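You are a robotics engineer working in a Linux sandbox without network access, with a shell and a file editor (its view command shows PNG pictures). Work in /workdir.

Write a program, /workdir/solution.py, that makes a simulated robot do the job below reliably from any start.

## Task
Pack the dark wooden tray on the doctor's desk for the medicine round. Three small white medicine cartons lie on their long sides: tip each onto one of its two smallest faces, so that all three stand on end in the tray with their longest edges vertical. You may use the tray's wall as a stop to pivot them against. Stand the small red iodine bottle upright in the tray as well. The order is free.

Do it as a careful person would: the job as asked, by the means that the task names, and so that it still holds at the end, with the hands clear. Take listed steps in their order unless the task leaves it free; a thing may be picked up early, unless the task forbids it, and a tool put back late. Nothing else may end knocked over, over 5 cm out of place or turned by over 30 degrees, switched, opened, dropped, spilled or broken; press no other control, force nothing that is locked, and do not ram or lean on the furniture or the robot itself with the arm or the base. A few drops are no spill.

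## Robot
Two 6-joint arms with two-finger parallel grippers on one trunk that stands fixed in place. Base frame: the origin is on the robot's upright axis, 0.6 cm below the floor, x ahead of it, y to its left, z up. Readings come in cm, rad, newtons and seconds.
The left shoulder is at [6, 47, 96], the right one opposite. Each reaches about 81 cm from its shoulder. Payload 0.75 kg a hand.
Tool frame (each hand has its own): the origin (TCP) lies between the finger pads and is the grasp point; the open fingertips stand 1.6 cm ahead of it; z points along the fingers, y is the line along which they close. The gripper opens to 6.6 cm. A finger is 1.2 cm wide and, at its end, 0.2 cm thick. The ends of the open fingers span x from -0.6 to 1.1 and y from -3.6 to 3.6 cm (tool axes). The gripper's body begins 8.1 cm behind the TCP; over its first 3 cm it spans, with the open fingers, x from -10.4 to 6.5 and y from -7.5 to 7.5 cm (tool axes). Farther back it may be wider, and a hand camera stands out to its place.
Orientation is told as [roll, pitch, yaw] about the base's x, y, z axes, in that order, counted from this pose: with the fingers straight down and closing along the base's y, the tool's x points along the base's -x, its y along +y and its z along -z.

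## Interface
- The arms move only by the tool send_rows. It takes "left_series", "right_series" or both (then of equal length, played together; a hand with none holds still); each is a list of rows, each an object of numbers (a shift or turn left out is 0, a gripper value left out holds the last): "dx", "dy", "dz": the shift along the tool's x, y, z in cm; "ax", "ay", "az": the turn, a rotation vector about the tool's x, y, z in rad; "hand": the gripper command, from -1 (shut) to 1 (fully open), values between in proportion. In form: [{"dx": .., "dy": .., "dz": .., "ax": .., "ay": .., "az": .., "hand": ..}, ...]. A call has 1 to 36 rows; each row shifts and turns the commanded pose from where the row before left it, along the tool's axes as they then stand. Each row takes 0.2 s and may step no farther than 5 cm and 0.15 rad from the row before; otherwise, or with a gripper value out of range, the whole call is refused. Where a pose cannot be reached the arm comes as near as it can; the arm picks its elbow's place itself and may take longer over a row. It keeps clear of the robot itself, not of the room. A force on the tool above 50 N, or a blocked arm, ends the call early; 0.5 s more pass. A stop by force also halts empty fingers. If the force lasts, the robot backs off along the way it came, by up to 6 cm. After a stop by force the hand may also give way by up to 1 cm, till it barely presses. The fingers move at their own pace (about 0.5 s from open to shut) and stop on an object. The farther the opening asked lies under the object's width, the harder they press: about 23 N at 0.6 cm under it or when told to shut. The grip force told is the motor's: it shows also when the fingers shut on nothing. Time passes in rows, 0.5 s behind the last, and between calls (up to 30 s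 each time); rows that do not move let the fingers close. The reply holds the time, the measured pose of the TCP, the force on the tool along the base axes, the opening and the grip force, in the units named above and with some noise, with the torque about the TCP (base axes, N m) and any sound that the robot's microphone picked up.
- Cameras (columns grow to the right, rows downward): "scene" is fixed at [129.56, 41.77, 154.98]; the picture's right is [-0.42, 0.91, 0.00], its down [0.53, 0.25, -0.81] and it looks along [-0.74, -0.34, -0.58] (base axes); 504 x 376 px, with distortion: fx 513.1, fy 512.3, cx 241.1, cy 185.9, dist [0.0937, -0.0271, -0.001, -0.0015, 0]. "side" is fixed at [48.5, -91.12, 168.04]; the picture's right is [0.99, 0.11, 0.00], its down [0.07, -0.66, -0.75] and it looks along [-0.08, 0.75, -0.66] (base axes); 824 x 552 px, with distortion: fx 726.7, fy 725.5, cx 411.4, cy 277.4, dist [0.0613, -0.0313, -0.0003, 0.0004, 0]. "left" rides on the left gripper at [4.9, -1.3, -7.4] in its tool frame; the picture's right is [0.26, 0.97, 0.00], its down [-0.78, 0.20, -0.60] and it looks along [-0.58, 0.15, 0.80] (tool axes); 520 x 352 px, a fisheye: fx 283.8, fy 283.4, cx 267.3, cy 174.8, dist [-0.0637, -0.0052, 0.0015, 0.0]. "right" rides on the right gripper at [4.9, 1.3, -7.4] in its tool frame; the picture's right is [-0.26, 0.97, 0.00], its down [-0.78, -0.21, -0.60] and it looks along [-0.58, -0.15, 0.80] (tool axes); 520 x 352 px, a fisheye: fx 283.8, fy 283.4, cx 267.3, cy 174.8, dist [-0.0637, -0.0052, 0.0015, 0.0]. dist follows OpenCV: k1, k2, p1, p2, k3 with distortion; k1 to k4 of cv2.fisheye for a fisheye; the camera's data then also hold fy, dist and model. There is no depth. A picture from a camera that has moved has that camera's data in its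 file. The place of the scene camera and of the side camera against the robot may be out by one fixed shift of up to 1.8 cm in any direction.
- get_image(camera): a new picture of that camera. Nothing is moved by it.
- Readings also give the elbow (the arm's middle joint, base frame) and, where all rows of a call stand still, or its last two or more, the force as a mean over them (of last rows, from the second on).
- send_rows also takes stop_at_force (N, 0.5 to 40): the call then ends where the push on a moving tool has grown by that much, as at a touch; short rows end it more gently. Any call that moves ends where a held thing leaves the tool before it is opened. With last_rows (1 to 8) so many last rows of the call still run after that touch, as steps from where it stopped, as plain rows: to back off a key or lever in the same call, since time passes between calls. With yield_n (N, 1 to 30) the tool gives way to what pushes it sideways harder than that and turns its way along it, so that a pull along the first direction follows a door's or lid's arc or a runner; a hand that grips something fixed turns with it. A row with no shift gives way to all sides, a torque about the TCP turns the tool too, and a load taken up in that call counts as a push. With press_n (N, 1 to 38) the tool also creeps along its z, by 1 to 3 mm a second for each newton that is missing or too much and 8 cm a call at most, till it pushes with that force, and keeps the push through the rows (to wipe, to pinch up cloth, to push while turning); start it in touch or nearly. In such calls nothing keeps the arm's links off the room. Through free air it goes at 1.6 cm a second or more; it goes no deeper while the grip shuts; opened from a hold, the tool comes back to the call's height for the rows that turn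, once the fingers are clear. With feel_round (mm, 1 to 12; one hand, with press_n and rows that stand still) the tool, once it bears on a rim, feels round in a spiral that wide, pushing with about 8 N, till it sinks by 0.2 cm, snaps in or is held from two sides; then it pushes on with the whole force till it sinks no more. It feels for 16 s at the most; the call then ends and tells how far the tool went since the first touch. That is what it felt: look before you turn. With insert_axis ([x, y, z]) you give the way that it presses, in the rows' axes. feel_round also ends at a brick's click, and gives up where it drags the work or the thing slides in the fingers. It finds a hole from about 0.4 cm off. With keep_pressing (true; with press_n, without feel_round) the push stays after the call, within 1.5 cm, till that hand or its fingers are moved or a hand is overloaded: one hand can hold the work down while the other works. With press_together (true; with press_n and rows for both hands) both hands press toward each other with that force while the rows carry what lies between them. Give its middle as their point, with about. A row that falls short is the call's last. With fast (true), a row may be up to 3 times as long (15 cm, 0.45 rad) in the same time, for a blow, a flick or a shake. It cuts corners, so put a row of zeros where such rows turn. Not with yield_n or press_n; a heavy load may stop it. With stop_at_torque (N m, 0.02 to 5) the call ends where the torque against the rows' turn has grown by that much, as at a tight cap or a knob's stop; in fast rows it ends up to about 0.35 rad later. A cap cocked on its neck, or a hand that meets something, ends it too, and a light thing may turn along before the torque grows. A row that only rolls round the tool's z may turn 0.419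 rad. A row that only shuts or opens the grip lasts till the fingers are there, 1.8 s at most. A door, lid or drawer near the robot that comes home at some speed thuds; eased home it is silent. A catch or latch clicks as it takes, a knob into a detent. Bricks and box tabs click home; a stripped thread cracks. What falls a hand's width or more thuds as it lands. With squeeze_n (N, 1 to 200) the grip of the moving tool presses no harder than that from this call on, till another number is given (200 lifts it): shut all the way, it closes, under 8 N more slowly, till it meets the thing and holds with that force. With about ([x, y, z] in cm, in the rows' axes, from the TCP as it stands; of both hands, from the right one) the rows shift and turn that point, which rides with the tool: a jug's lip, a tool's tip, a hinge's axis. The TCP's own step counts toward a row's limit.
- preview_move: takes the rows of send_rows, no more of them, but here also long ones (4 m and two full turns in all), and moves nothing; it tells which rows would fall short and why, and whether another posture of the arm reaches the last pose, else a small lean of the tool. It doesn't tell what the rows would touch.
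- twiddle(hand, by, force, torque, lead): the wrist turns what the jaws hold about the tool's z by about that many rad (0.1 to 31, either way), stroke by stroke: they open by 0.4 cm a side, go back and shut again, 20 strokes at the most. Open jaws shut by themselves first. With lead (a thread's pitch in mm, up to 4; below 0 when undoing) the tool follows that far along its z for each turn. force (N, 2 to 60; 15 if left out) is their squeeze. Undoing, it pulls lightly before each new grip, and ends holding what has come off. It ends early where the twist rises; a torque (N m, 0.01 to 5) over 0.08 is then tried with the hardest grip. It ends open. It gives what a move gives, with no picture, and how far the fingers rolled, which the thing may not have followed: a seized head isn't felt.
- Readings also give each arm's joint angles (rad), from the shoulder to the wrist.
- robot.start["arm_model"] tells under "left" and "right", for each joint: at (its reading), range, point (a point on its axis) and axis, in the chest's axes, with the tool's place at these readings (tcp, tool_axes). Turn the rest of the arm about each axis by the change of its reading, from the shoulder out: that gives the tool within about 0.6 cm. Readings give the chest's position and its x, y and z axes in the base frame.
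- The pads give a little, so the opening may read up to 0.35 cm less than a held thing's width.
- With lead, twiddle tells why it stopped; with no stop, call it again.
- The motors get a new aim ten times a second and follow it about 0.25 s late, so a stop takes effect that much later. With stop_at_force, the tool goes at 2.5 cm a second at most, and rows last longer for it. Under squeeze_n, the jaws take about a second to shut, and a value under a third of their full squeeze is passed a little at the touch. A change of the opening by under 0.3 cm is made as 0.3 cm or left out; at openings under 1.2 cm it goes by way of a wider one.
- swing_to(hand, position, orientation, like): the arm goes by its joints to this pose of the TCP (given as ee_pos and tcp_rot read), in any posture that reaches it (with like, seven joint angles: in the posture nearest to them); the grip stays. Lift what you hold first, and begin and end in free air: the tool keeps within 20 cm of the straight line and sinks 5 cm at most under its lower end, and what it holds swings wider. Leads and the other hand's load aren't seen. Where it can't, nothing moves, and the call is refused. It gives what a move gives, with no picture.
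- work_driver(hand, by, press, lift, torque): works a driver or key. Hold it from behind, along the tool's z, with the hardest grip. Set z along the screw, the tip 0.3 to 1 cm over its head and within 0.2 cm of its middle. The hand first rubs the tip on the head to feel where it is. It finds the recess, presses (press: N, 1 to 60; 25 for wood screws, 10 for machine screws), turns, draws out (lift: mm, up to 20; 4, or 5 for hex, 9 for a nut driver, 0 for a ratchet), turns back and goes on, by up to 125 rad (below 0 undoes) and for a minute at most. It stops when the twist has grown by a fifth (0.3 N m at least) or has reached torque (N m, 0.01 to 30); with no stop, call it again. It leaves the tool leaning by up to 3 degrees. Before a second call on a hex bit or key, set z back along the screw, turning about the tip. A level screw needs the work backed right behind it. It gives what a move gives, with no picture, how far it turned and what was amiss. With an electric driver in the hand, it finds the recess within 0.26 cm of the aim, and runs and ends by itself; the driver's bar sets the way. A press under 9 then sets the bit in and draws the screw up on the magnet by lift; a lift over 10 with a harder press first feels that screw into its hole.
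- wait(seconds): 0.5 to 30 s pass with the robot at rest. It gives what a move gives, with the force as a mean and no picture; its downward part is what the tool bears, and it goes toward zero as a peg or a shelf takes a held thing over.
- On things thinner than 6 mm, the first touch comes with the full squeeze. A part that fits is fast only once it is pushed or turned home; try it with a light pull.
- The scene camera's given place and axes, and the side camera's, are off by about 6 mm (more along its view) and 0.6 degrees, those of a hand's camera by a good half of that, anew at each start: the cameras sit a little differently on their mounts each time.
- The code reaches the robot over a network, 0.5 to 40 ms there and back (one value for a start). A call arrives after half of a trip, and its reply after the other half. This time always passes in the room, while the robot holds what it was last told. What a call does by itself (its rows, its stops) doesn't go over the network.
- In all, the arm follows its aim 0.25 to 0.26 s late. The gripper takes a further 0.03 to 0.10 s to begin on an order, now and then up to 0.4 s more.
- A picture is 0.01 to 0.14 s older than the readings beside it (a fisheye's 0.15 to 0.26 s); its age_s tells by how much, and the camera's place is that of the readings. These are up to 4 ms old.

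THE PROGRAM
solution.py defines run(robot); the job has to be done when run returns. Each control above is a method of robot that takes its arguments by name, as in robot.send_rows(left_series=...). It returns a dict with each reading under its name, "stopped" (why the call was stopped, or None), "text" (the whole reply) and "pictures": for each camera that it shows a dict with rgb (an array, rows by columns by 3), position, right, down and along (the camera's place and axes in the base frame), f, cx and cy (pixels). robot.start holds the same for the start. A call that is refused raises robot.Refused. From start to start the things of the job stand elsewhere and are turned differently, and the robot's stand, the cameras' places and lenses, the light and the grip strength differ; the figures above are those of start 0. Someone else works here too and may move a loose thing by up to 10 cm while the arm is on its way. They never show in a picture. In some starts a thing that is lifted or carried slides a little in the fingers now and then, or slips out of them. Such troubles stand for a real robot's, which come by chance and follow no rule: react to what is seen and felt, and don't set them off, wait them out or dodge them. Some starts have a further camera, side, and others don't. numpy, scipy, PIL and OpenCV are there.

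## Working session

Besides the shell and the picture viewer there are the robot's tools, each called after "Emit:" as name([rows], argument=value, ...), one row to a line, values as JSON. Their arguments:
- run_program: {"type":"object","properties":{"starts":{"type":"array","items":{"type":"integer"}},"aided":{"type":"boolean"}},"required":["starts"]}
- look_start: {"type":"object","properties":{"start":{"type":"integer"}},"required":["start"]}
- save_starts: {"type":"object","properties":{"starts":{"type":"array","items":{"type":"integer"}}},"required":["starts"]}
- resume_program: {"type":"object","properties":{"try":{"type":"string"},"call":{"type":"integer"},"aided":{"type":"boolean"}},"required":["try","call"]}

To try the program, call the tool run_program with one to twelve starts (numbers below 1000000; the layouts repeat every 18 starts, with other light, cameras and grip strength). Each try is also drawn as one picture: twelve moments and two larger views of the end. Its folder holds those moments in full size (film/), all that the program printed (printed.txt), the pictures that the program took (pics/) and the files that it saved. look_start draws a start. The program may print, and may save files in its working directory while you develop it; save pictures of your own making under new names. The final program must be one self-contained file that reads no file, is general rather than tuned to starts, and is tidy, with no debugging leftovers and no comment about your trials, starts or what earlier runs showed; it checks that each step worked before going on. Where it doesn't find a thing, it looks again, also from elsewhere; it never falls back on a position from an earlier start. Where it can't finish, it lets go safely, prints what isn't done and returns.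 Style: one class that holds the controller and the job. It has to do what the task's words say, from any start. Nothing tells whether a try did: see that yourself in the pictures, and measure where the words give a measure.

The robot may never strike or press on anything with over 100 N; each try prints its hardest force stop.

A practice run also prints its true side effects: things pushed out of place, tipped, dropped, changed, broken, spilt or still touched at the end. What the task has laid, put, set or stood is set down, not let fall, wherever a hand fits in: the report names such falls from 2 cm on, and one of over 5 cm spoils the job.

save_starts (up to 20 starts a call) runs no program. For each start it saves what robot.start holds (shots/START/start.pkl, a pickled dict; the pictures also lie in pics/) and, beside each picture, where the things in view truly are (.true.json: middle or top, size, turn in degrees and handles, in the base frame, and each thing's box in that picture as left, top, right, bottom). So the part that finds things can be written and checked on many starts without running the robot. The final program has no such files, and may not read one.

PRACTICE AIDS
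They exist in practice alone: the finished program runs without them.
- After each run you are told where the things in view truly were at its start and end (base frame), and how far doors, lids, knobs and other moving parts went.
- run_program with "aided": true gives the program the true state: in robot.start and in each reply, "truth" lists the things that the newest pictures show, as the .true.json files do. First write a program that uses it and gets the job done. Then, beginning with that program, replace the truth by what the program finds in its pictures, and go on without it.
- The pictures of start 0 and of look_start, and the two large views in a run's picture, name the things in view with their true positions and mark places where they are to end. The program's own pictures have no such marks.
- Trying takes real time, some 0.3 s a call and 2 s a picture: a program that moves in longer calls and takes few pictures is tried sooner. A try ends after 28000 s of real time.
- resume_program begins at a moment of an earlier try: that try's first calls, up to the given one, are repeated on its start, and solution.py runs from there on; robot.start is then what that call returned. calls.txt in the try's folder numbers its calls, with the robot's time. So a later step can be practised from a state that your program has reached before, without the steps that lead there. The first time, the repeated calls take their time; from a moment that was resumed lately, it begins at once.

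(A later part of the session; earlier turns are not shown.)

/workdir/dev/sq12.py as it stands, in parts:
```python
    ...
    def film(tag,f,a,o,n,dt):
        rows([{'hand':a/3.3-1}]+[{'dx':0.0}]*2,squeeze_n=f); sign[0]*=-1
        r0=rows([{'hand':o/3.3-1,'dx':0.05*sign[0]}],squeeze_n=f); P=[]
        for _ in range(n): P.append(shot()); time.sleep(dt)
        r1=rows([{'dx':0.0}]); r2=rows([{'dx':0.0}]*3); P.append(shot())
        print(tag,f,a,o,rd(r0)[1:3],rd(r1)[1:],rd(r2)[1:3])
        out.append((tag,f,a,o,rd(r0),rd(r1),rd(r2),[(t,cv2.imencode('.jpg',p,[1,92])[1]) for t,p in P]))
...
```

Emit:
run_program(starts=[143,144,145,146,147,148,149,150,151,152,153,154])

```text
start 143: the program ran to its end; ended at 392 s after 242 calls; force stops 0; side effects: none; picture: runs/085_start143/film.png
truly, at the start (base frame, cm): medicine box middle [37.0, -20.2, 77.2], turned 131.0 degrees; wooden tray middle [56.4, 0.2, 77.9], turned -93.0 degrees; medicine box middle [35.5, -8.2, 77.2], turned 168.0 degrees; medicine box middle [36.1, 7.3, 77.2], turned 109.0 degrees; iodine bottle middle [33.2, 22.6, 79.0], turned 18.0 degrees; wooden tray top [56.4, 0.2, 76.1], turned -93.0 degrees; mouse mat middle [57.8, 0.7, 74.9], turned -163.0 degrees; desk upper drawer middle [47.9, 9.6, 60.0], slid to 0.0 (shut 0.0, open 33.0)
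truly, at the end (base frame, cm): medicine box middle [54.9, -6.5, 79.9], turned 161.0 degrees; wooden tray middle [56.4, 0.2, 77.9], turned -93.0 degrees; medicine box middle [62.2, -0.4, 79.9], turned -19.0 degrees; medicine box middle [51.5, 0.3, 79.9], turned 161.0 degrees; iodine bottle middle [55.4, 7.3, 80.3], turned -13.0 degrees; wooden tray top [56.5, 0.2, 76.1], turned -93.0 degrees
truly, parts that move: desk upper drawer slides from 0 (shut) to 330 (open) mm: 0 at the start, 0 to 0 on the way, 0 at the end; keyboard nine key slides from 0 (shut) to 2 (open) mm: -0 at the start, -0 to -0 on the way, -0 at the end; keyboard six key slides from 0 (shut) to 2 (open) mm: -0 at the start, -0 to -0 on the way, -0 at the end; keyboard eight key slides from 0 (shut) to 2 (open) mm: -0 at the start, -0 to -0 on the way, -0 at the end; keyboard three key slides from 0 (shut) to 2 (open) mm: -0 at the start, -0 to -0 on the way, -0 at the end; keyboard five key slides from 0 (shut) to 2 (open) mm: -0 at the start, -0 to -0 on the way, -0 at the end; keyboard seven key slides from 0 (shut) to 2 (open) mm: -0 at the start, -0 to -0 on the way, -0 at the end; keyboard two key slides from 0 (shut) to 2 (open) mm: -0 at the start, -0 to -0 on the way, -0 at the end
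All three cartons and the bottle stand in the tray.

start 144: the program ran to its end; ended at 470 s after 290 calls; force stops 0; side effects: none; picture: runs/085_start144/film.png
truly, at the start (base frame, cm): medicine box middle [41.2, -18.9, 77.1], turned 51.0 degrees; wooden tray middle [59.0, 1.8, 77.8], turned -87.0 degrees; medicine box middle [38.2, -5.0, 77.1], turned 57.0 degrees; medicine box middle [41.1, 5.0, 77.1], turned 63.0 degrees; iodine bottle middle [36.0, 12.6, 78.8], turned -72.0 degrees; wooden tray top [59.0, 1.8, 75.9], turned -87.0 degrees; mouse mat middle [60.3, 2.5, 74.7], turned -157.0 degrees
truly, at the end (base frame, cm): medicine box middle [54.6, -5.5, 79.8], turned 156.0 degrees; wooden tray middle [59.0, 1.8, 77.8], turned -87.0 degrees; medicine box middle [54.2, 4.8, 79.8], turned 156.0 degrees; medicine box middle [61.2, 1.9, 79.8], turned -24.0 degrees; iodine bottle middle [53.5, 12.2, 80.1], turned -106.0 degrees; wooden tray top [59.0, 1.8, 75.9], turned -87.0 degrees
truly, parts that move: desk upper drawer slides from 0 (shut) to 330 (open) mm: 0 at the start, 0 to 0 on the way, 0 at the end; keyboard nine key slides from 0 (shut) to 2 (open) mm: -0 at the start, -0 to -0 on the way, -0 at the end; keyboard six key slides from 0 (shut) to 2 (open) mm: -0 at the start, -0 to -0 on the way, -0 at the end; keyboard eight key slides from 0 (shut) to 2 (open) mm: -0 at the start, -0 to -0 on the way, -0 at the end; keyboard three key slides from 0 (shut) to 2 (open) mm: -0 at the start, -0 to -0 on the way, -0 at the end; keyboard five key slides from 0 (shut) to 2 (open) mm: -0 at the start, -0 to -0 on the way, -0 at the end; keyboard seven key slides from 0 (shut) to 2 (open) mm: -0 at the start, -0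 to -0 on the way, -0 at the end; keyboard two key slides from 0 (shut) to 2 (open) mm: -0 at the start, -0 to -0 on the way, -0 at the end
All three cartons and the bottle stand in the tray.

start 145: the program ran to its end; ended at 385 s after 234 calls; force stops 0; side effects: none; picture: runs/085_start145/film.png
truly, at the start (base frame, cm): medicine box middle [31.1, -12.3, 76.5], turned 124.0 degrees; wooden tray middle [54.8, 2.3, 77.2], turned -91.0 degrees; medicine box middle [32.0, -2.0, 76.5], turned -171.0 degrees; medicine box middle [38.0, 12.7, 76.5], turned 44.0 degrees; iodine bottle middle [50.0, 23.0, 78.3], turned -150.0 degrees; wooden tray top [54.8, 2.3, 75.3], turned -91.0 degrees; mouse mat middle [56.1, 2.9, 74.2], turned -161.0 degrees; keyboard three key middle [70.4, 16.3, 75.7], slid to -0.0 (shut 0.0, open 0.2); keyboard six key middle [70.3, 14.2, 75.8], slid to -0.0 (shut 0.0, open 0.2); keyboard nine key middle [70.2, 12.1, 75.8], slid to -0.0 (shut 0.0, open 0.2); keyboard two key middle [72.5, 16.2, 75.7], slid to -0.0 (shut 0.0, open 0.2); keyboard five key middle [72.4, 14.1, 75.8], slid to -0.0 (shut 0.0, open 0.2); desk upper drawer middle [46.0, 11.5, 59.3], slid to 0.0 (shut 0.0, open 33.0)
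truly, at the end (base frame, cm): medicine box middle [53.3, -4.4, 79.2], turned -21.0 degrees; wooden tray middle [54.8, 2.3, 77.2], turned -91.0 degrees; medicine box middle [50.2, 2.4, 79.2], turned -21.0 degrees; medicine box middle [60.5, 5.5, 79.2], turned -21.0 degrees; iodine bottle middle [50.3, 9.1, 79.5], turned -157.0 degrees; wooden tray top [54.8, 2.3, 75.3], turned -91.0 degrees
truly, parts that move: keyboard three key slides from 0 (shut) to 2 (open) mm: -0 at the start, -0 to -0 on the way, -0 at the end; keyboard six key slides from 0 (shut) to 2 (open) mm: -0 at the start, -0 to -0 on the way, -0 at the end; keyboard nine key slides from 0 (shut) to 2 (open) mm: -0 at the start, -0 to -0 on the way, -0 at the end; keyboard two key slides from 0 (shut) to 2 (open) mm: -0 at the start, -0 to -0 on the way, -0 at the end; keyboard five key slides from 0 (shut) to 2 (open) mm: -0 at the start, -0 to -0 on the way, -0 at the end; desk upper drawer slides from 0 (shut) to 330 (open) mm: 0 at the start, 0 to 0 on the way, 0 at the end; keyboard eight key slides from 0 (shut) to 2 (open) mm: -0 at the start, -0 to -0 on the way, -0 at the end; keyboard seven key slides from 0 (shut) to 2 (open) mm: -0 at the start, -0 to -0 on the way, -0 at the end
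All three cartons and the bottle stand in the tray.

start 146: the program ran to its end; ended at 388 s after 240 calls; force stops 0; side effects: none; picture: runs/085_start146/film.png
truly, at the start (base frame, cm): medicine box middle [42.6, -15.6, 76.1], turned -82.0 degrees; wooden tray middle [57.0, 4.8, 76.7], turned -87.0 degrees; medicine box middle [39.2, -2.8, 76.1], turned -133.0 degrees; medicine box middle [32.9, 13.0, 76.1], turned -112.0 degrees; iodine bottle middle [40.0, 21.2, 77.8], turned -93.0 degrees; wooden tray top [57.0, 4.8, 74.9], turned -87.0 degrees; mouse mat middle [58.3, 5.5, 73.7], turned -157.0 degrees; keyboard three key middle [71.7, 19.9, 75.2], slid to -0.0 (shut 0.0, open 0.2); keyboard six key middle [71.7, 17.8, 75.3], slid to -0.0 (shut 0.0, open 0.2); keyboard nine key middle [71.8, 15.7, 75.4], slid to -0.0 (shut 0.0, open 0.2); desk upper drawer middle [47.6, 13.3, 58.9], slid to 0.0 (shut 0.0, open 33.0)
truly, at the end (base frame, cm): medicine box middle [56.0, -2.1, 78.7], turned 167.0 degrees; wooden tray middle [57.1, 4.8, 76.7], turned -87.0 degrees; medicine box middle [62.4, 8.1, 78.7], turned -13.0 degrees; medicine box middle [51.6, 4.1, 78.7], turned 167.0 degrees; iodine bottle middle [52.1, 11.8, 79.1], turned -153.0 degrees; wooden tray top [57.1, 4.8, 74.9], turned -87.0 degrees
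truly, parts that move: keyboard three key slides from 0 (shut) to 2 (open) mm: -0 at the start, -0 to -0 on the way, -0 at the end; keyboard six key slides from 0 (shut) to 2 (open) mm: -0 at the start, -0 to -0 on the way, -0 at the end; keyboard nine key slides from 0 (shut) to 2 (open) mm: -0 at the start, -0 to -0 on the way, -0 at the end; desk upper drawer slides from 0 (shut) to 330 (open) mm: 0 at the start, 0 to 0 on the way, 0 at the end; keyboard eight key slides from 0 (shut) to 2 (open) mm: -0 at the start, -0 to -0 on the way, -0 at the end; keyboard five key slides from 0 (shut) to 2 (open) mm: -0 at the start, -0 to -0 on the way, -0 at the end; keyboard seven key slides from 0 (shut) to 2 (open) mm: -0 at the start, -0 to -0 on the way, -0 at the end; keyboard two key slides from 0 (shut) to 2 (open) mm: -0 at the start, -0 to -0 on the way, -0 at the end
All three cartons and the bottle stand in the tray.

start 147: the program ran to its end; ended at 383 s after 235 calls; force stops 0; side effects: none; picture: runs/085_start147/film.png
truly, at the start (base frame, cm): medicine box middle [31.6, -20.2, 76.9], turned 143.0 degrees; wooden tray middle [49.9, 1.0, 77.6], turned -92.0 degrees; medicine box middle [29.6, -0.8, 76.9], turned -46.0 degrees; medicine box middle [25.6, 15.9, 76.9], turned 94.0 degrees; iodine bottle middle [28.8, 23.3, 78.7], turned 178.0 degrees; wooden tray top [49.9, 1.0, 75.7], turned -92.0 degrees; mouse mat middle [51.2, 1.6, 74.5], turned -162.0 degrees; keyboard three key middle [65.7, 14.9, 76.0], slid to -0.0 (shut 0.0, open 0.2); keyboard six key middle [65.6, 12.8, 76.1], slid to -0.0 (shut 0.0, open 0.2); keyboard nine key middle [65.5, 10.7, 76.2], slid to -0.0 (shut 0.0, open 0.2); keyboard two key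 middle [67.8, 14.7, 76.0], slid to -0.0 (shut 0.0, open 0.2); keyboard five key middle [67.7, 12.6, 76.1], slid to -0.0 (shut 0.0, open 0.2); keyboard eight key middle [67.6, 10.5, 76.2], slid to -0.0 (shut 0.0, open 0.2); pen middle [68.1, 22.6, 74.9], turned 178.0 degrees; keyboard zero key middle [70.0, 16.7, 76.0], slid to -0.0 (shut 0.0, open 0.2); keyboard one key middle [69.9, 14.6, 76.0], slid to -0.0 (shut 0.0, open 0.2)
truly, at the end (base frame, cm): medicine box middle [55.5, -6.2, 79.6], turned -18.0 degrees; wooden tray middle [49.9, 1.0, 77.6], turned -92.0 degrees; medicine box middle [44.8, -2.1, 79.6], turned 162.0 degrees; medicine box middle [55.5, 7.9, 79.6], turned -18.0 degrees; iodine bottle middle [44.9, 7.9, 79.9], turned -101.0 degrees; wooden tray top [49.9, 1.0, 75.7], turned -92.0 degrees
truly, parts that move: keyboard three key slides from 0 (shut) to 2 (open) mm: -0 at the start, -0 to -0 on the way, -0 at the end; keyboard six key slides from 0 (shut) to 2 (open) mm: -0 at the start, -0 to -0 on the way, -0 at the end; keyboard nine key slides from 0 (shut) to 2 (open) mm: -0 at the start, -0 to -0 on the way, -0 at the end; keyboard two key slides from 0 (shut) to 2 (open) mm: -0 at the start, -0 to -0 on the way, -0 at the end; keyboard five key slides from 0 (shut) to 2 (open) mm: -0 at the start, -0 to -0 on the way, -0 at the end; keyboard eight key slides from 0 (shut) to 2 (open) mm: -0 at the start, -0 to -0 on the way, -0 at the end; keyboard zero key slides from 0 (shut) to 2 (open) mm: -0 at the start, -0 to -0 on the way, -0 at the end; keyboard one key slides from 0 (shut) to 2 (open) mm: -0 at the start, -0 to -0 on the way, -0 at the end
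All three cartons and the bottle stand in the tray.

start 148: the program ran to its end; ended at 386 s after 240 calls; force stops 0; side effects: none; picture: runs/085_start148/film.png
truly, at the start (base frame, cm): medicine box middle [33.2, -14.1, 76.5], turned 14.0 degrees; wooden tray middle [50.0, 0.1, 77.1], turned -88.0 degrees; medicine box middle [29.1, -4.7, 76.5], turned 41.0 degrees; medicine box middle [32.2, 9.1, 76.5], turned -21.0 degrees; iodine bottle middle [26.9, 16.0, 78.2], turned 150.0 degrees; wooden tray top [50.0, 0.1, 75.3], turned -88.0 degrees; mouse mat middle [51.3, 0.8, 74.1], turned -158.0 degrees; keyboard three key middle [64.8, 15.0, 75.6], slid to -0.0 (shut 0.0, open 0.2); keyboard six key middle [64.8, 12.9, 75.7], slid to -0.0 (shut 0.0, open 0.2); keyboard nine key middle [64.8, 10.8, 75.8], slid to -0.0 (shut 0.0, open 0.2); keyboard two key middle [66.9, 15.1, 75.6], slid to -0.0 (shut 0.0, open 0.2); keyboard five key middle [66.9, 13.0, 75.7], slid to -0.0 (shut 0.0, open 0.2); keyboard eight key middle [66.9, 10.9, 75.8], slid to -0.0 (shut 0.0, open 0.2); pen middle [66.6, 22.9, 74.5], turned -178.0 degrees; keyboard zero key middle [68.9, 17.2, 75.5], slid to -0.0 (shut 0.0, open 0.2); keyboard one key middle [69.0, 15.1, 75.6], slid to -0.0 (shut 0.0, open 0.2)
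truly, at the end (base frame, cm): medicine box middle [54.9, -6.5, 79.1], turned 169.0 degrees; wooden tray middle [50.0, 0.1, 77.1], turned -88.0 degrees; medicine box middle [45.2, -4.0, 79.1], turned 169.0 degrees; medicine box middle [55.5, 3.6, 79.1], turned 169.0 degrees; iodine bottle middle [44.6, 6.9, 79.5], turned -120.0 degrees; wooden tray top [50.0, 0.1, 75.3], turned -88.0 degrees
truly, parts that move: keyboard three key slides from 0 (shut) to 2 (open) mm: -0 at the start, -0 to -0 on the way, -0 at the end; keyboard six key slides from 0 (shut) to 2 (open) mm: -0 at the start, -0 to -0 on the way, -0 at the end; keyboard nine key slides from 0 (shut) to 2 (open) mm: -0 at the start, -0 to -0 on the way, -0 at the end; keyboard two key slides from 0 (shut) to 2 (open) mm: -0 at the start, -0 to -0 on the way, -0 at the end; keyboard five key slides from 0 (shut) to 2 (open) mm: -0 at the start, -0 to -0 on the way, -0 at the end; keyboard eight key slides from 0 (shut) to 2 (open) mm: -0 at the start, -0 to -0 on the way, -0 at the end; keyboard zero key slides from 0 (shut) to 2 (open) mm: -0 at the start, -0 to -0 on the way, -0 at the end; keyboard one key slides from 0 (shut) to 2 (open) mm: -0 at the start, -0 to -0 on the way, -0 at the end
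All three cartons and the bottle stand in the tray.

start 149: the program ran to its end; ended at 563 s after 334 calls; force stops 0; side effects: none; picture: runs/085_start149/film.png
truly, at the start (base frame, cm): medicine box middle [28.0, -17.9, 77.0], turned 66.0 degrees; wooden tray middle [51.5, 0.7, 77.7], turned -92.0 degrees; medicine box middle [36.3, -1.3, 77.0], turned -96.0 degrees; medicine box middle [28.9, -5.5, 77.0], turned -145.0 degrees; iodine bottle middle [30.1, 22.2, 78.7], turned -171.0 degrees; wooden tray top [51.5, 0.7, 75.8], turned -92.0 degrees; mouse mat middle [52.8, 1.3, 74.6], turned -162.0 degrees; desk upper drawer middle [42.9, 10.0, 59.8], slid to 0.0 (shut 0.0, open 33.0); keyboard nine key middle [67.2, 10.2, 76.3], slid to -0.0 (shut 0.0, open 0.2); keyboard six key middle [67.3, 12.3, 76.2], slid to -0.0 (shut 0.0, open 0.2); keyboard three key middle [67.5, 14.4, 76.1], slid to -0.0 (shut 0.0, open 0.2); keyboard eight key middle [69.3, 10.1, 76.3], slid to -0.0 (shut 0.0, open 0.2); keyboard five key middle [69.4, 12.2, 76.2], slid to -0.0 (shut 0.0, open 0.2); keyboard two key middle [69.6, 14.3, 76.1], slid to -0.0 (shut 0.0, open 0.2); keyboard seven key middle [71.4, 9.9, 76.3], slid to -0.0 (shut 0.0, open 0.2)
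truly, at the end (base frame, cm): medicine box middle [56.9, -6.3, 79.7], turned 169.0 degrees; wooden tray middle [51.5, 0.7, 77.7], turned -92.0 degrees; medicine box middle [46.5, -2.3, 79.7], turned 169.0 degrees; medicine box middle [57.1, 3.7, 79.7], turned -11.0 degrees; iodine bottle middle [46.8, 7.3, 80.0], turned 105.0 degrees; wooden tray top [51.5, 0.7, 75.8], turned -92.0 degrees
truly, parts that move: desk upper drawer slides from 0 (shut) to 330 (open) mm: 0 at the start, 0 to 0 on the way, 0 at the end; keyboard nine key slides from 0 (shut) to 2 (open) mm: -0 at the start, -0 to -0 on the way, -0 at the end; keyboard six key slides from 0 (shut) to 2 (open) mm: -0 at the start, -0 to -0 on the way, -0 at the end; keyboard three key slides from 0 (shut) to 2 (open) mm: -0 at the start, -0 to -0 on the way, -0 at the end; keyboard eight key slides from 0 (shut) to 2 (open) mm: -0 at the start, -0 to -0 on the way, -0 at the end; keyboard five key slides from 0 (shut) to 2 (open) mm: -0 at the start, -0 to -0 on the way, -0 at the end; keyboard two key slides from 0 (shut) to 2 (open) mm: -0 at the start, -0 to -0 on the way, -0 at the end; keyboard seven key slides from 0 (shut) to 2 (open) mm: -0 at the start, -0 to -0 on the way, -0 at the end
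A bottle slipped out of the fingers.
All three cartons and the bottle stand in the tray.

start 150: the program ran to its end; ended at 397 s after 245 calls; force stops 0; side effects: none; picture: runs/085_start150/film.png
truly, at the start (base frame, cm): medicine box middle [42.3, -12.5, 76.7], turned 79.0 degrees; wooden tray middle [58.5, -2.3, 77.4], turned -95.0 degrees; medicine box middle [42.9, 1.0, 76.7], turned 63.0 degrees; medicine box middle [41.7, 11.4, 76.7], turned -144.0 degrees; iodine bottle middle [37.5, 20.3, 78.5], turned 8.0 degrees; wooden tray top [58.5, -2.3, 75.6], turned -95.0 degrees; mouse mat middle [59.9, -1.7, 74.4], turned -165.0 degrees
truly, at the end (base frame, cm): medicine box middle [53.3, -8.9, 79.4], turned 163.0 degrees; wooden tray middle [58.6, -2.3, 77.4], turned -95.0 degrees; medicine box middle [63.8, -6.0, 79.4], turned -17.0 degrees; medicine box middle [60.9, 0.9, 79.4], turned 163.0 degrees; iodine bottle middle [54.3, 4.6, 79.8], turned 72.0 degrees; wooden tray top [58.6, -2.3, 75.6], turned -95.0 degrees
truly, parts that move: desk upper drawer slides from 0 (shut) to 330 (open) mm: 0 at the start, 0 to 0 on the way, 0 at the end; keyboard nine key slides from 0 (shut) to 2 (open) mm: -0 at the start, -0 to -0 on the way, -0 at the end; keyboard six key slides from 0 (shut) to 2 (open) mm: -0 at the start, -0 to -0 on the way, -0 at the end; keyboard three key slides from 0 (shut) to 2 (open) mm: -0 at the start, -0 to -0 on the way, -0 at the end; keyboard eight key slides from 0 (shut) to 2 (open) mm: -0 at the start, -0 to -0 on the way, -0 at the end; keyboard five key slides from 0 (shut) to 2 (open) mm: -0 at the start, -0 to -0 on the way, -0 at the end; keyboard two key slides from 0 (shut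) to 2 (open) mm: -0 at the start, -0 to -0 on the way, -0 at the end; keyboard seven key slides from 0 (shut) to 2 (open) mm: -0 at the start, -0 to -0 on the way, -0 at the end
All three cartons and the bottle stand in the tray.

start 151: the program ran to its end; ended at 428 s after 253 calls; force stops 0; side effects: none; picture: runs/085_start151/film.png
truly, at the start (base frame, cm): medicine box middle [35.2, -17.8, 77.5], turned -122.0 degrees; wooden tray middle [52.7, 4.6, 78.2], turned -83.0 degrees; medicine box middle [31.4, -5.2, 77.5], turned -54.0 degrees; medicine box middle [34.1, 5.0, 77.5], turned -53.0 degrees; iodine bottle middle [28.0, 15.4, 79.2], turned 120.0 degrees; wooden tray top [52.7, 4.6, 76.3], turned -83.0 degrees; mouse mat middle [53.9, 5.4, 75.1], turned -153.0 degrees
truly, at the end (base frame, cm): medicine box middle [54.3, 8.4, 80.2], turned -8.0 degrees; wooden tray middle [52.7, 4.6, 78.2], turned -83.0 degrees; medicine box middle [58.9, -1.4, 80.2], turned 172.0 degrees; medicine box middle [48.2, 0.8, 80.2], turned 172.0 degrees; iodine bottle middle [46.8, 11.1, 80.5], turned 85.0 degrees; wooden tray top [52.7, 4.6, 76.3], turned -83.0 degrees
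truly, parts that move: desk upper drawer slides from 0 (shut) to 330 (open) mm: 0 at the start, 0 to 0 on the way, 0 at the end; keyboard nine key slides from 0 (shut) to 2 (open) mm: -0 at the start, -0 to -0 on the way, -0 at the end; keyboard six key slides from 0 (shut) to 2 (open) mm: -0 at the start, -0 to -0 on the way, -0 at the end; keyboard three key slides from 0 (shut) to 2 (open) mm: -0 at the start, -0 to -0 on the way, -0 at the end; keyboard eight key slides from 0 (shut) to 2 (open) mm: -0 at the start, -0 to -0 on the way, -0 at the end; keyboard five key slides from 0 (shut) to 2 (open) mm: -0 at the start, -0 to -0 on the way, -0 at the end; keyboard two key slides from 0 (shut) to 2 (open) mm: -0 at the start, -0 to -0 on the way, -0 at the end; keyboard seven key slides from 0 (shut) to 2 (open) mm: -0 at the start, -0 to -0 on the way, -0 at the end
All three cartons and the bottle stand in the tray.

start 152: the program ran to its end; ended at 398 s after 242 calls; force stops 0; side effects: none; picture: runs/085_start152/film.png
truly, at the start (base frame, cm): medicine box middle [38.4, -21.6, 76.9], turned -176.0 degrees; wooden tray middle [58.2, -8.4, 77.6], turned -96.0 degrees; medicine box middle [38.4, -12.7, 76.9], turned 5.0 degrees; medicine box middle [37.6, -2.1, 76.9], turned 38.0 degrees; iodine bottle middle [41.8, 7.3, 78.7], turned 127.0 degrees; wooden tray top [58.2, -8.4, 75.8], turned -96.0 degrees; mouse mat middle [59.6, -7.9, 74.6], turned -166.0 degrees
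truly, at the end (base frame, cm): medicine box middle [54.0, -0.7, 79.6], turned -136.0 degrees; wooden tray middle [58.2, -8.4, 77.6], turned -96.0 degrees; medicine box middle [53.1, -11.1, 79.6], turned 44.0 degrees; medicine box middle [60.8, -4.8, 79.6], turned 44.0 degrees; iodine bottle middle [63.2, -15.7, 80.0], turned 94.0 degrees; wooden tray top [58.2, -8.4, 75.8], turned -96.0 degrees
truly, parts that move: desk upper drawer slides from 0 (shut) to 330 (open) mm: 0 at the start, 0 to 0 on the way, 0 at the end; keyboard nine key slides from 0 (shut) to 2 (open) mm: -0 at the start, -0 to -0 on the way, -0 at the end; keyboard six key slides from 0 (shut) to 2 (open) mm: -0 at the start, -0 to -0 on the way, -0 at the end; keyboard three key slides from 0 (shut) to 2 (open) mm: -0 at the start, -0 to -0 on the way, -0 at the end; keyboard eight key slides from 0 (shut) to 2 (open) mm: -0 at the start, -0 to -0 on the way, -0 at the end; keyboard five key slides from 0 (shut) to 2 (open) mm: -0 at the start, -0 to -0 on the way, -0 at the end; keyboard two key slides from 0 (shut) to 2 (open) mm: -0 at the start, -0 to -0 on the way, -0 at the end; keyboard seven key slides from 0 (shut) to 2 (open) mm: -0 at the start, -0 to -0 on the way, -0 at the end
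All three cartons and the bottle stand in the tray.

start 153: the program ran to its end; ended at 377 s after 231 calls; force stops 0; side effects: none; picture: runs/085_start153/film.png
truly, at the start (base frame, cm): medicine box middle [33.9, -17.7, 76.3], turned -66.0 degrees; wooden tray middle [50.7, -0.2, 77.0], turned -87.0 degrees; medicine box middle [30.1, -8.5, 76.3], turned -130.0 degrees; medicine box middle [30.4, 2.9, 76.3], turned 114.0 degrees; iodine bottle middle [25.4, 19.5, 78.0], turned -137.0 degrees; wooden tray top [50.7, -0.2, 75.1], turned -87.0 degrees; mouse mat middle [51.9, 0.5, 73.9], turned -157.0 degrees
truly, at the end (base frame, cm): medicine box middle [46.1, -7.3, 79.0], turned -2.0 degrees; wooden tray middle [50.7, -0.2, 77.0], turned -87.0 degrees; medicine box middle [56.2, 6.8, 79.0], turned -2.0 degrees; medicine box middle [56.4, -3.4, 79.0], turned -2.0 degrees; iodine bottle middle [45.8, 2.5, 79.3], turned -35.0 degrees; wooden tray top [50.7, -0.2, 75.1], turned -87.0 degrees
truly, parts that move: desk upper drawer slides from 0 (shut) to 330 (open) mm: 0 at the start, 0 to 0 on the way, 0 at the end; keyboard nine key slides from 0 (shut) to 2 (open) mm: -0 at the start, -0 to -0 on the way, -0 at the end; keyboard six key slides from 0 (shut) to 2 (open) mm: -0 at the start, -0 to -0 on the way, -0 at the end; keyboard three key slides from 0 (shut) to 2 (open) mm: -0 at the start, -0 to -0 on the way, -0 at the end; keyboard eight key slides from 0 (shut) to 2 (open) mm: -0 at the start, -0 to -0 on the way, -0 at the end; keyboard five key slides from 0 (shut) to 2 (open) mm: -0 at the start, -0 to -0 on the way, -0 at the end; keyboard two key slides from 0 (shut) to 2 (open) mm: -0 at the start,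 -0 to -0 on the way, -0 at the end; keyboard seven key slides from 0 (shut) to 2 (open) mm: -0 at the start, -0 to -0 on the way, -0 at the end
All three cartons and the bottle stand in the tray.

start 154: the program ran to its end; ended at 382 s after 235 calls; force stops 0; side effects: none; picture: runs/085_start154/film.png
truly, at the start (base frame, cm): medicine box middle [33.0, -13.5, 76.6], turned 171.0 degrees; wooden tray middle [56.9, -0.9, 77.2], turned -95.0 degrees; medicine box middle [33.4, -4.0, 76.6], turned -93.0 degrees; medicine box middle [38.6, 10.5, 76.6], turned 173.0 degrees; iodine bottle middle [34.3, 23.2, 78.3], turned 88.0 degrees; wooden tray top [56.9, -0.9, 75.4], turned -95.0 degrees; mouse mat middle [58.3, -0.3, 74.2], turned -165.0 degrees
truly, at the end (base frame, cm): medicine box middle [62.4, -1.2, 79.2], turned -19.0 degrees; wooden tray middle [56.9, -0.9, 77.2], turned -95.0 degrees; medicine box middle [55.0, -7.5, 79.2], turned 161.0 degrees; medicine box middle [52.2, -0.7, 79.2], turned 161.0 degrees; iodine bottle middle [56.1, 5.9, 79.6], turned 68.0 degrees; wooden tray top [56.9, -0.9, 75.4], turned -95.0 degrees
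truly, parts that move: desk upper drawer slides from 0 (shut) to 330 (open) mm: 0 at the start, 0 to 0 on the way, 0 at the end; keyboard nine key slides from 0 (shut) to 2 (open) mm: -0 at the start, -0 to -0 on the way, -0 at the end; keyboard six key slides from 0 (shut) to 2 (open) mm: -0 at the start, -0 to -0 on the way, -0 at the end; desk lower drawer slides from 0 (shut) to 330 (open) mm: 0 at the start, 0 to 0 on the way, 0 at the end; keyboard eight key slides from 0 (shut) to 2 (open) mm: -0 at the start, -0 to -0 on the way, -0 at the end; keyboard five key slides from 0 (shut) to 2 (open) mm: -0 at the start, -0 to -0 on the way, -0 at the end; keyboard three key slides from 0 (shut) to 2 (open) mm: -0 at the start, -0 to -0 on the way, -0 at the end; keyboard seven key slides from 0 (shut) to 2 (open) mm: -0 at the start, -0 to -0 on the way, -0 at the end
All three cartons and the bottle stand in the tray.
```

```bash
cd /workdir/runs && python - <<'E'
import cv2,numpy as np,glob
t=[]
for s in range(143,155):
    im=cv2.imread(f'085_start{s}/film.png')[400:600,960:1280]
    im=cv2.resize(im,None,fx=1.3,fy=1.3,interpolation=cv2.INTER_CUBIC); cv2.putText(im,str(s),(2,45),0,0.5,(0,255,255),1); t.append(im)
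cv2.imwrite('/workdir/dev/ends85.png',np.vstack([np.hstack(t[i:i+4]) for i in (0,4,8)]))
E
cmp /workdir/solution.py 085_start154/solution.py && echo same
```

```text
same
```

View /workdir/dev/ends85.png

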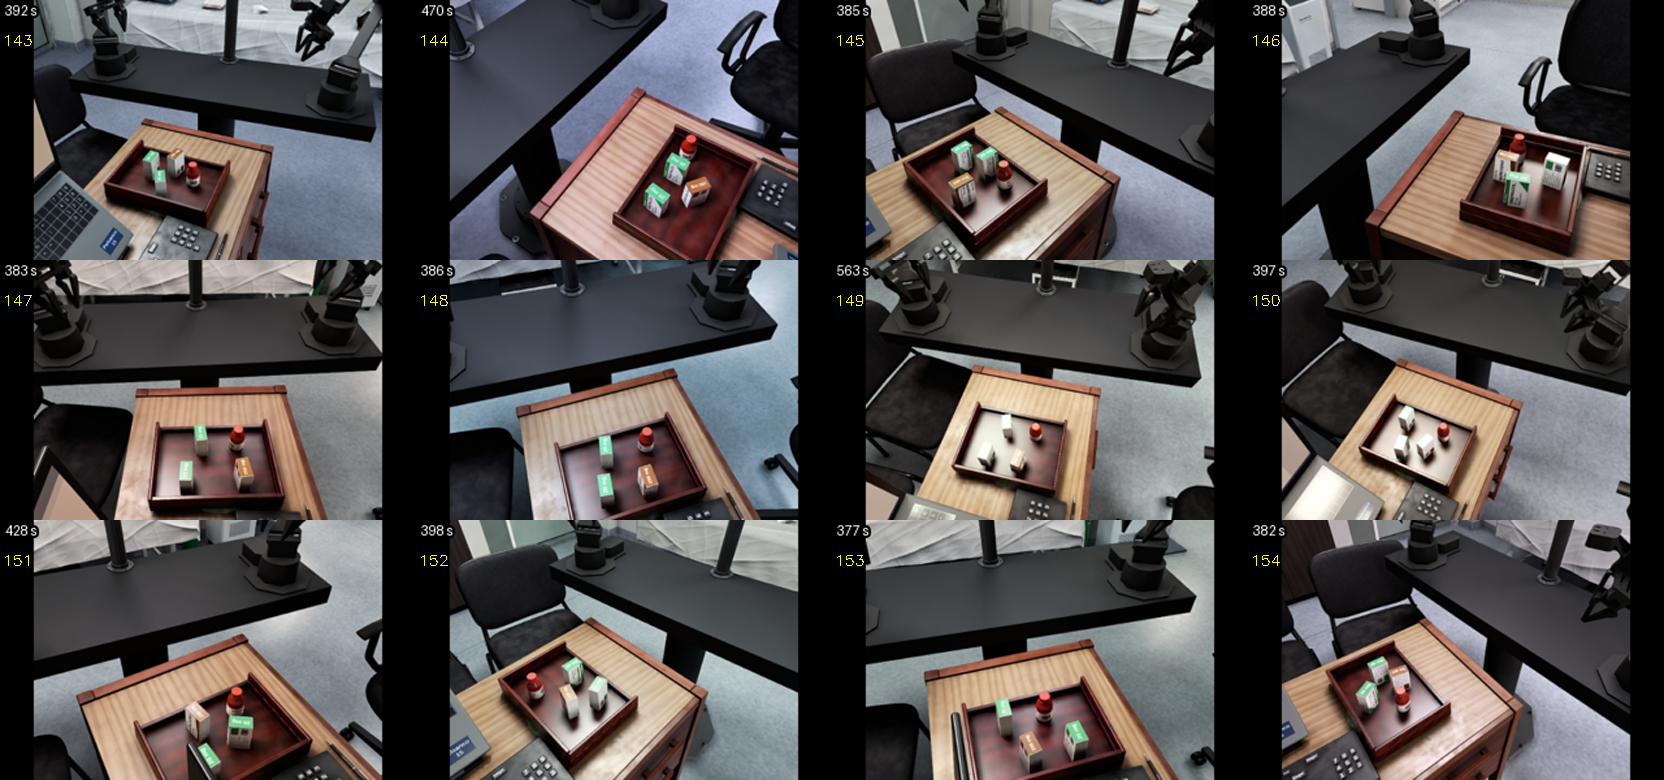

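View /workdir/runs/085_start149/film.png

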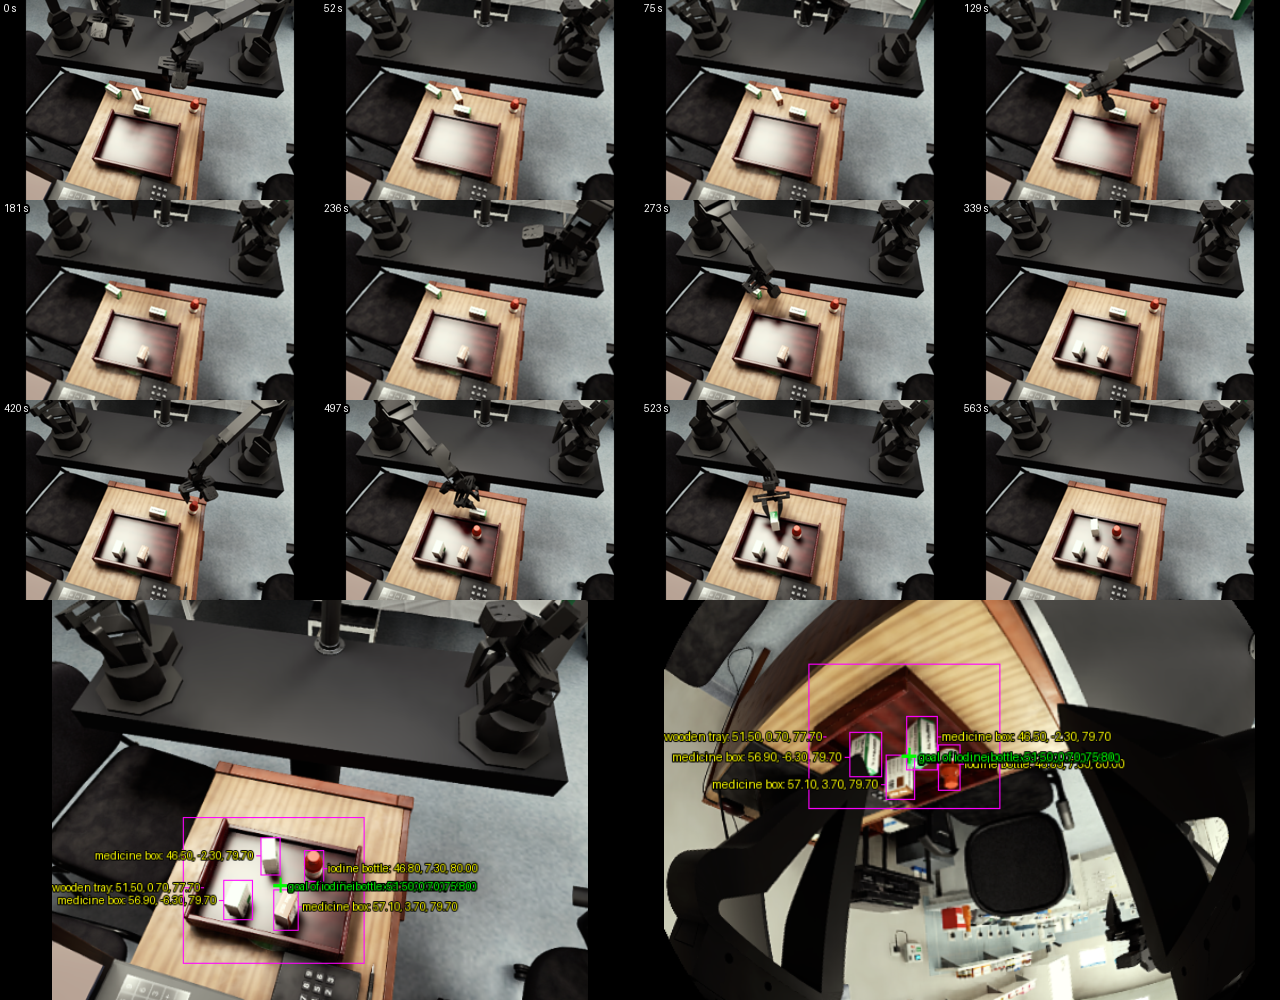

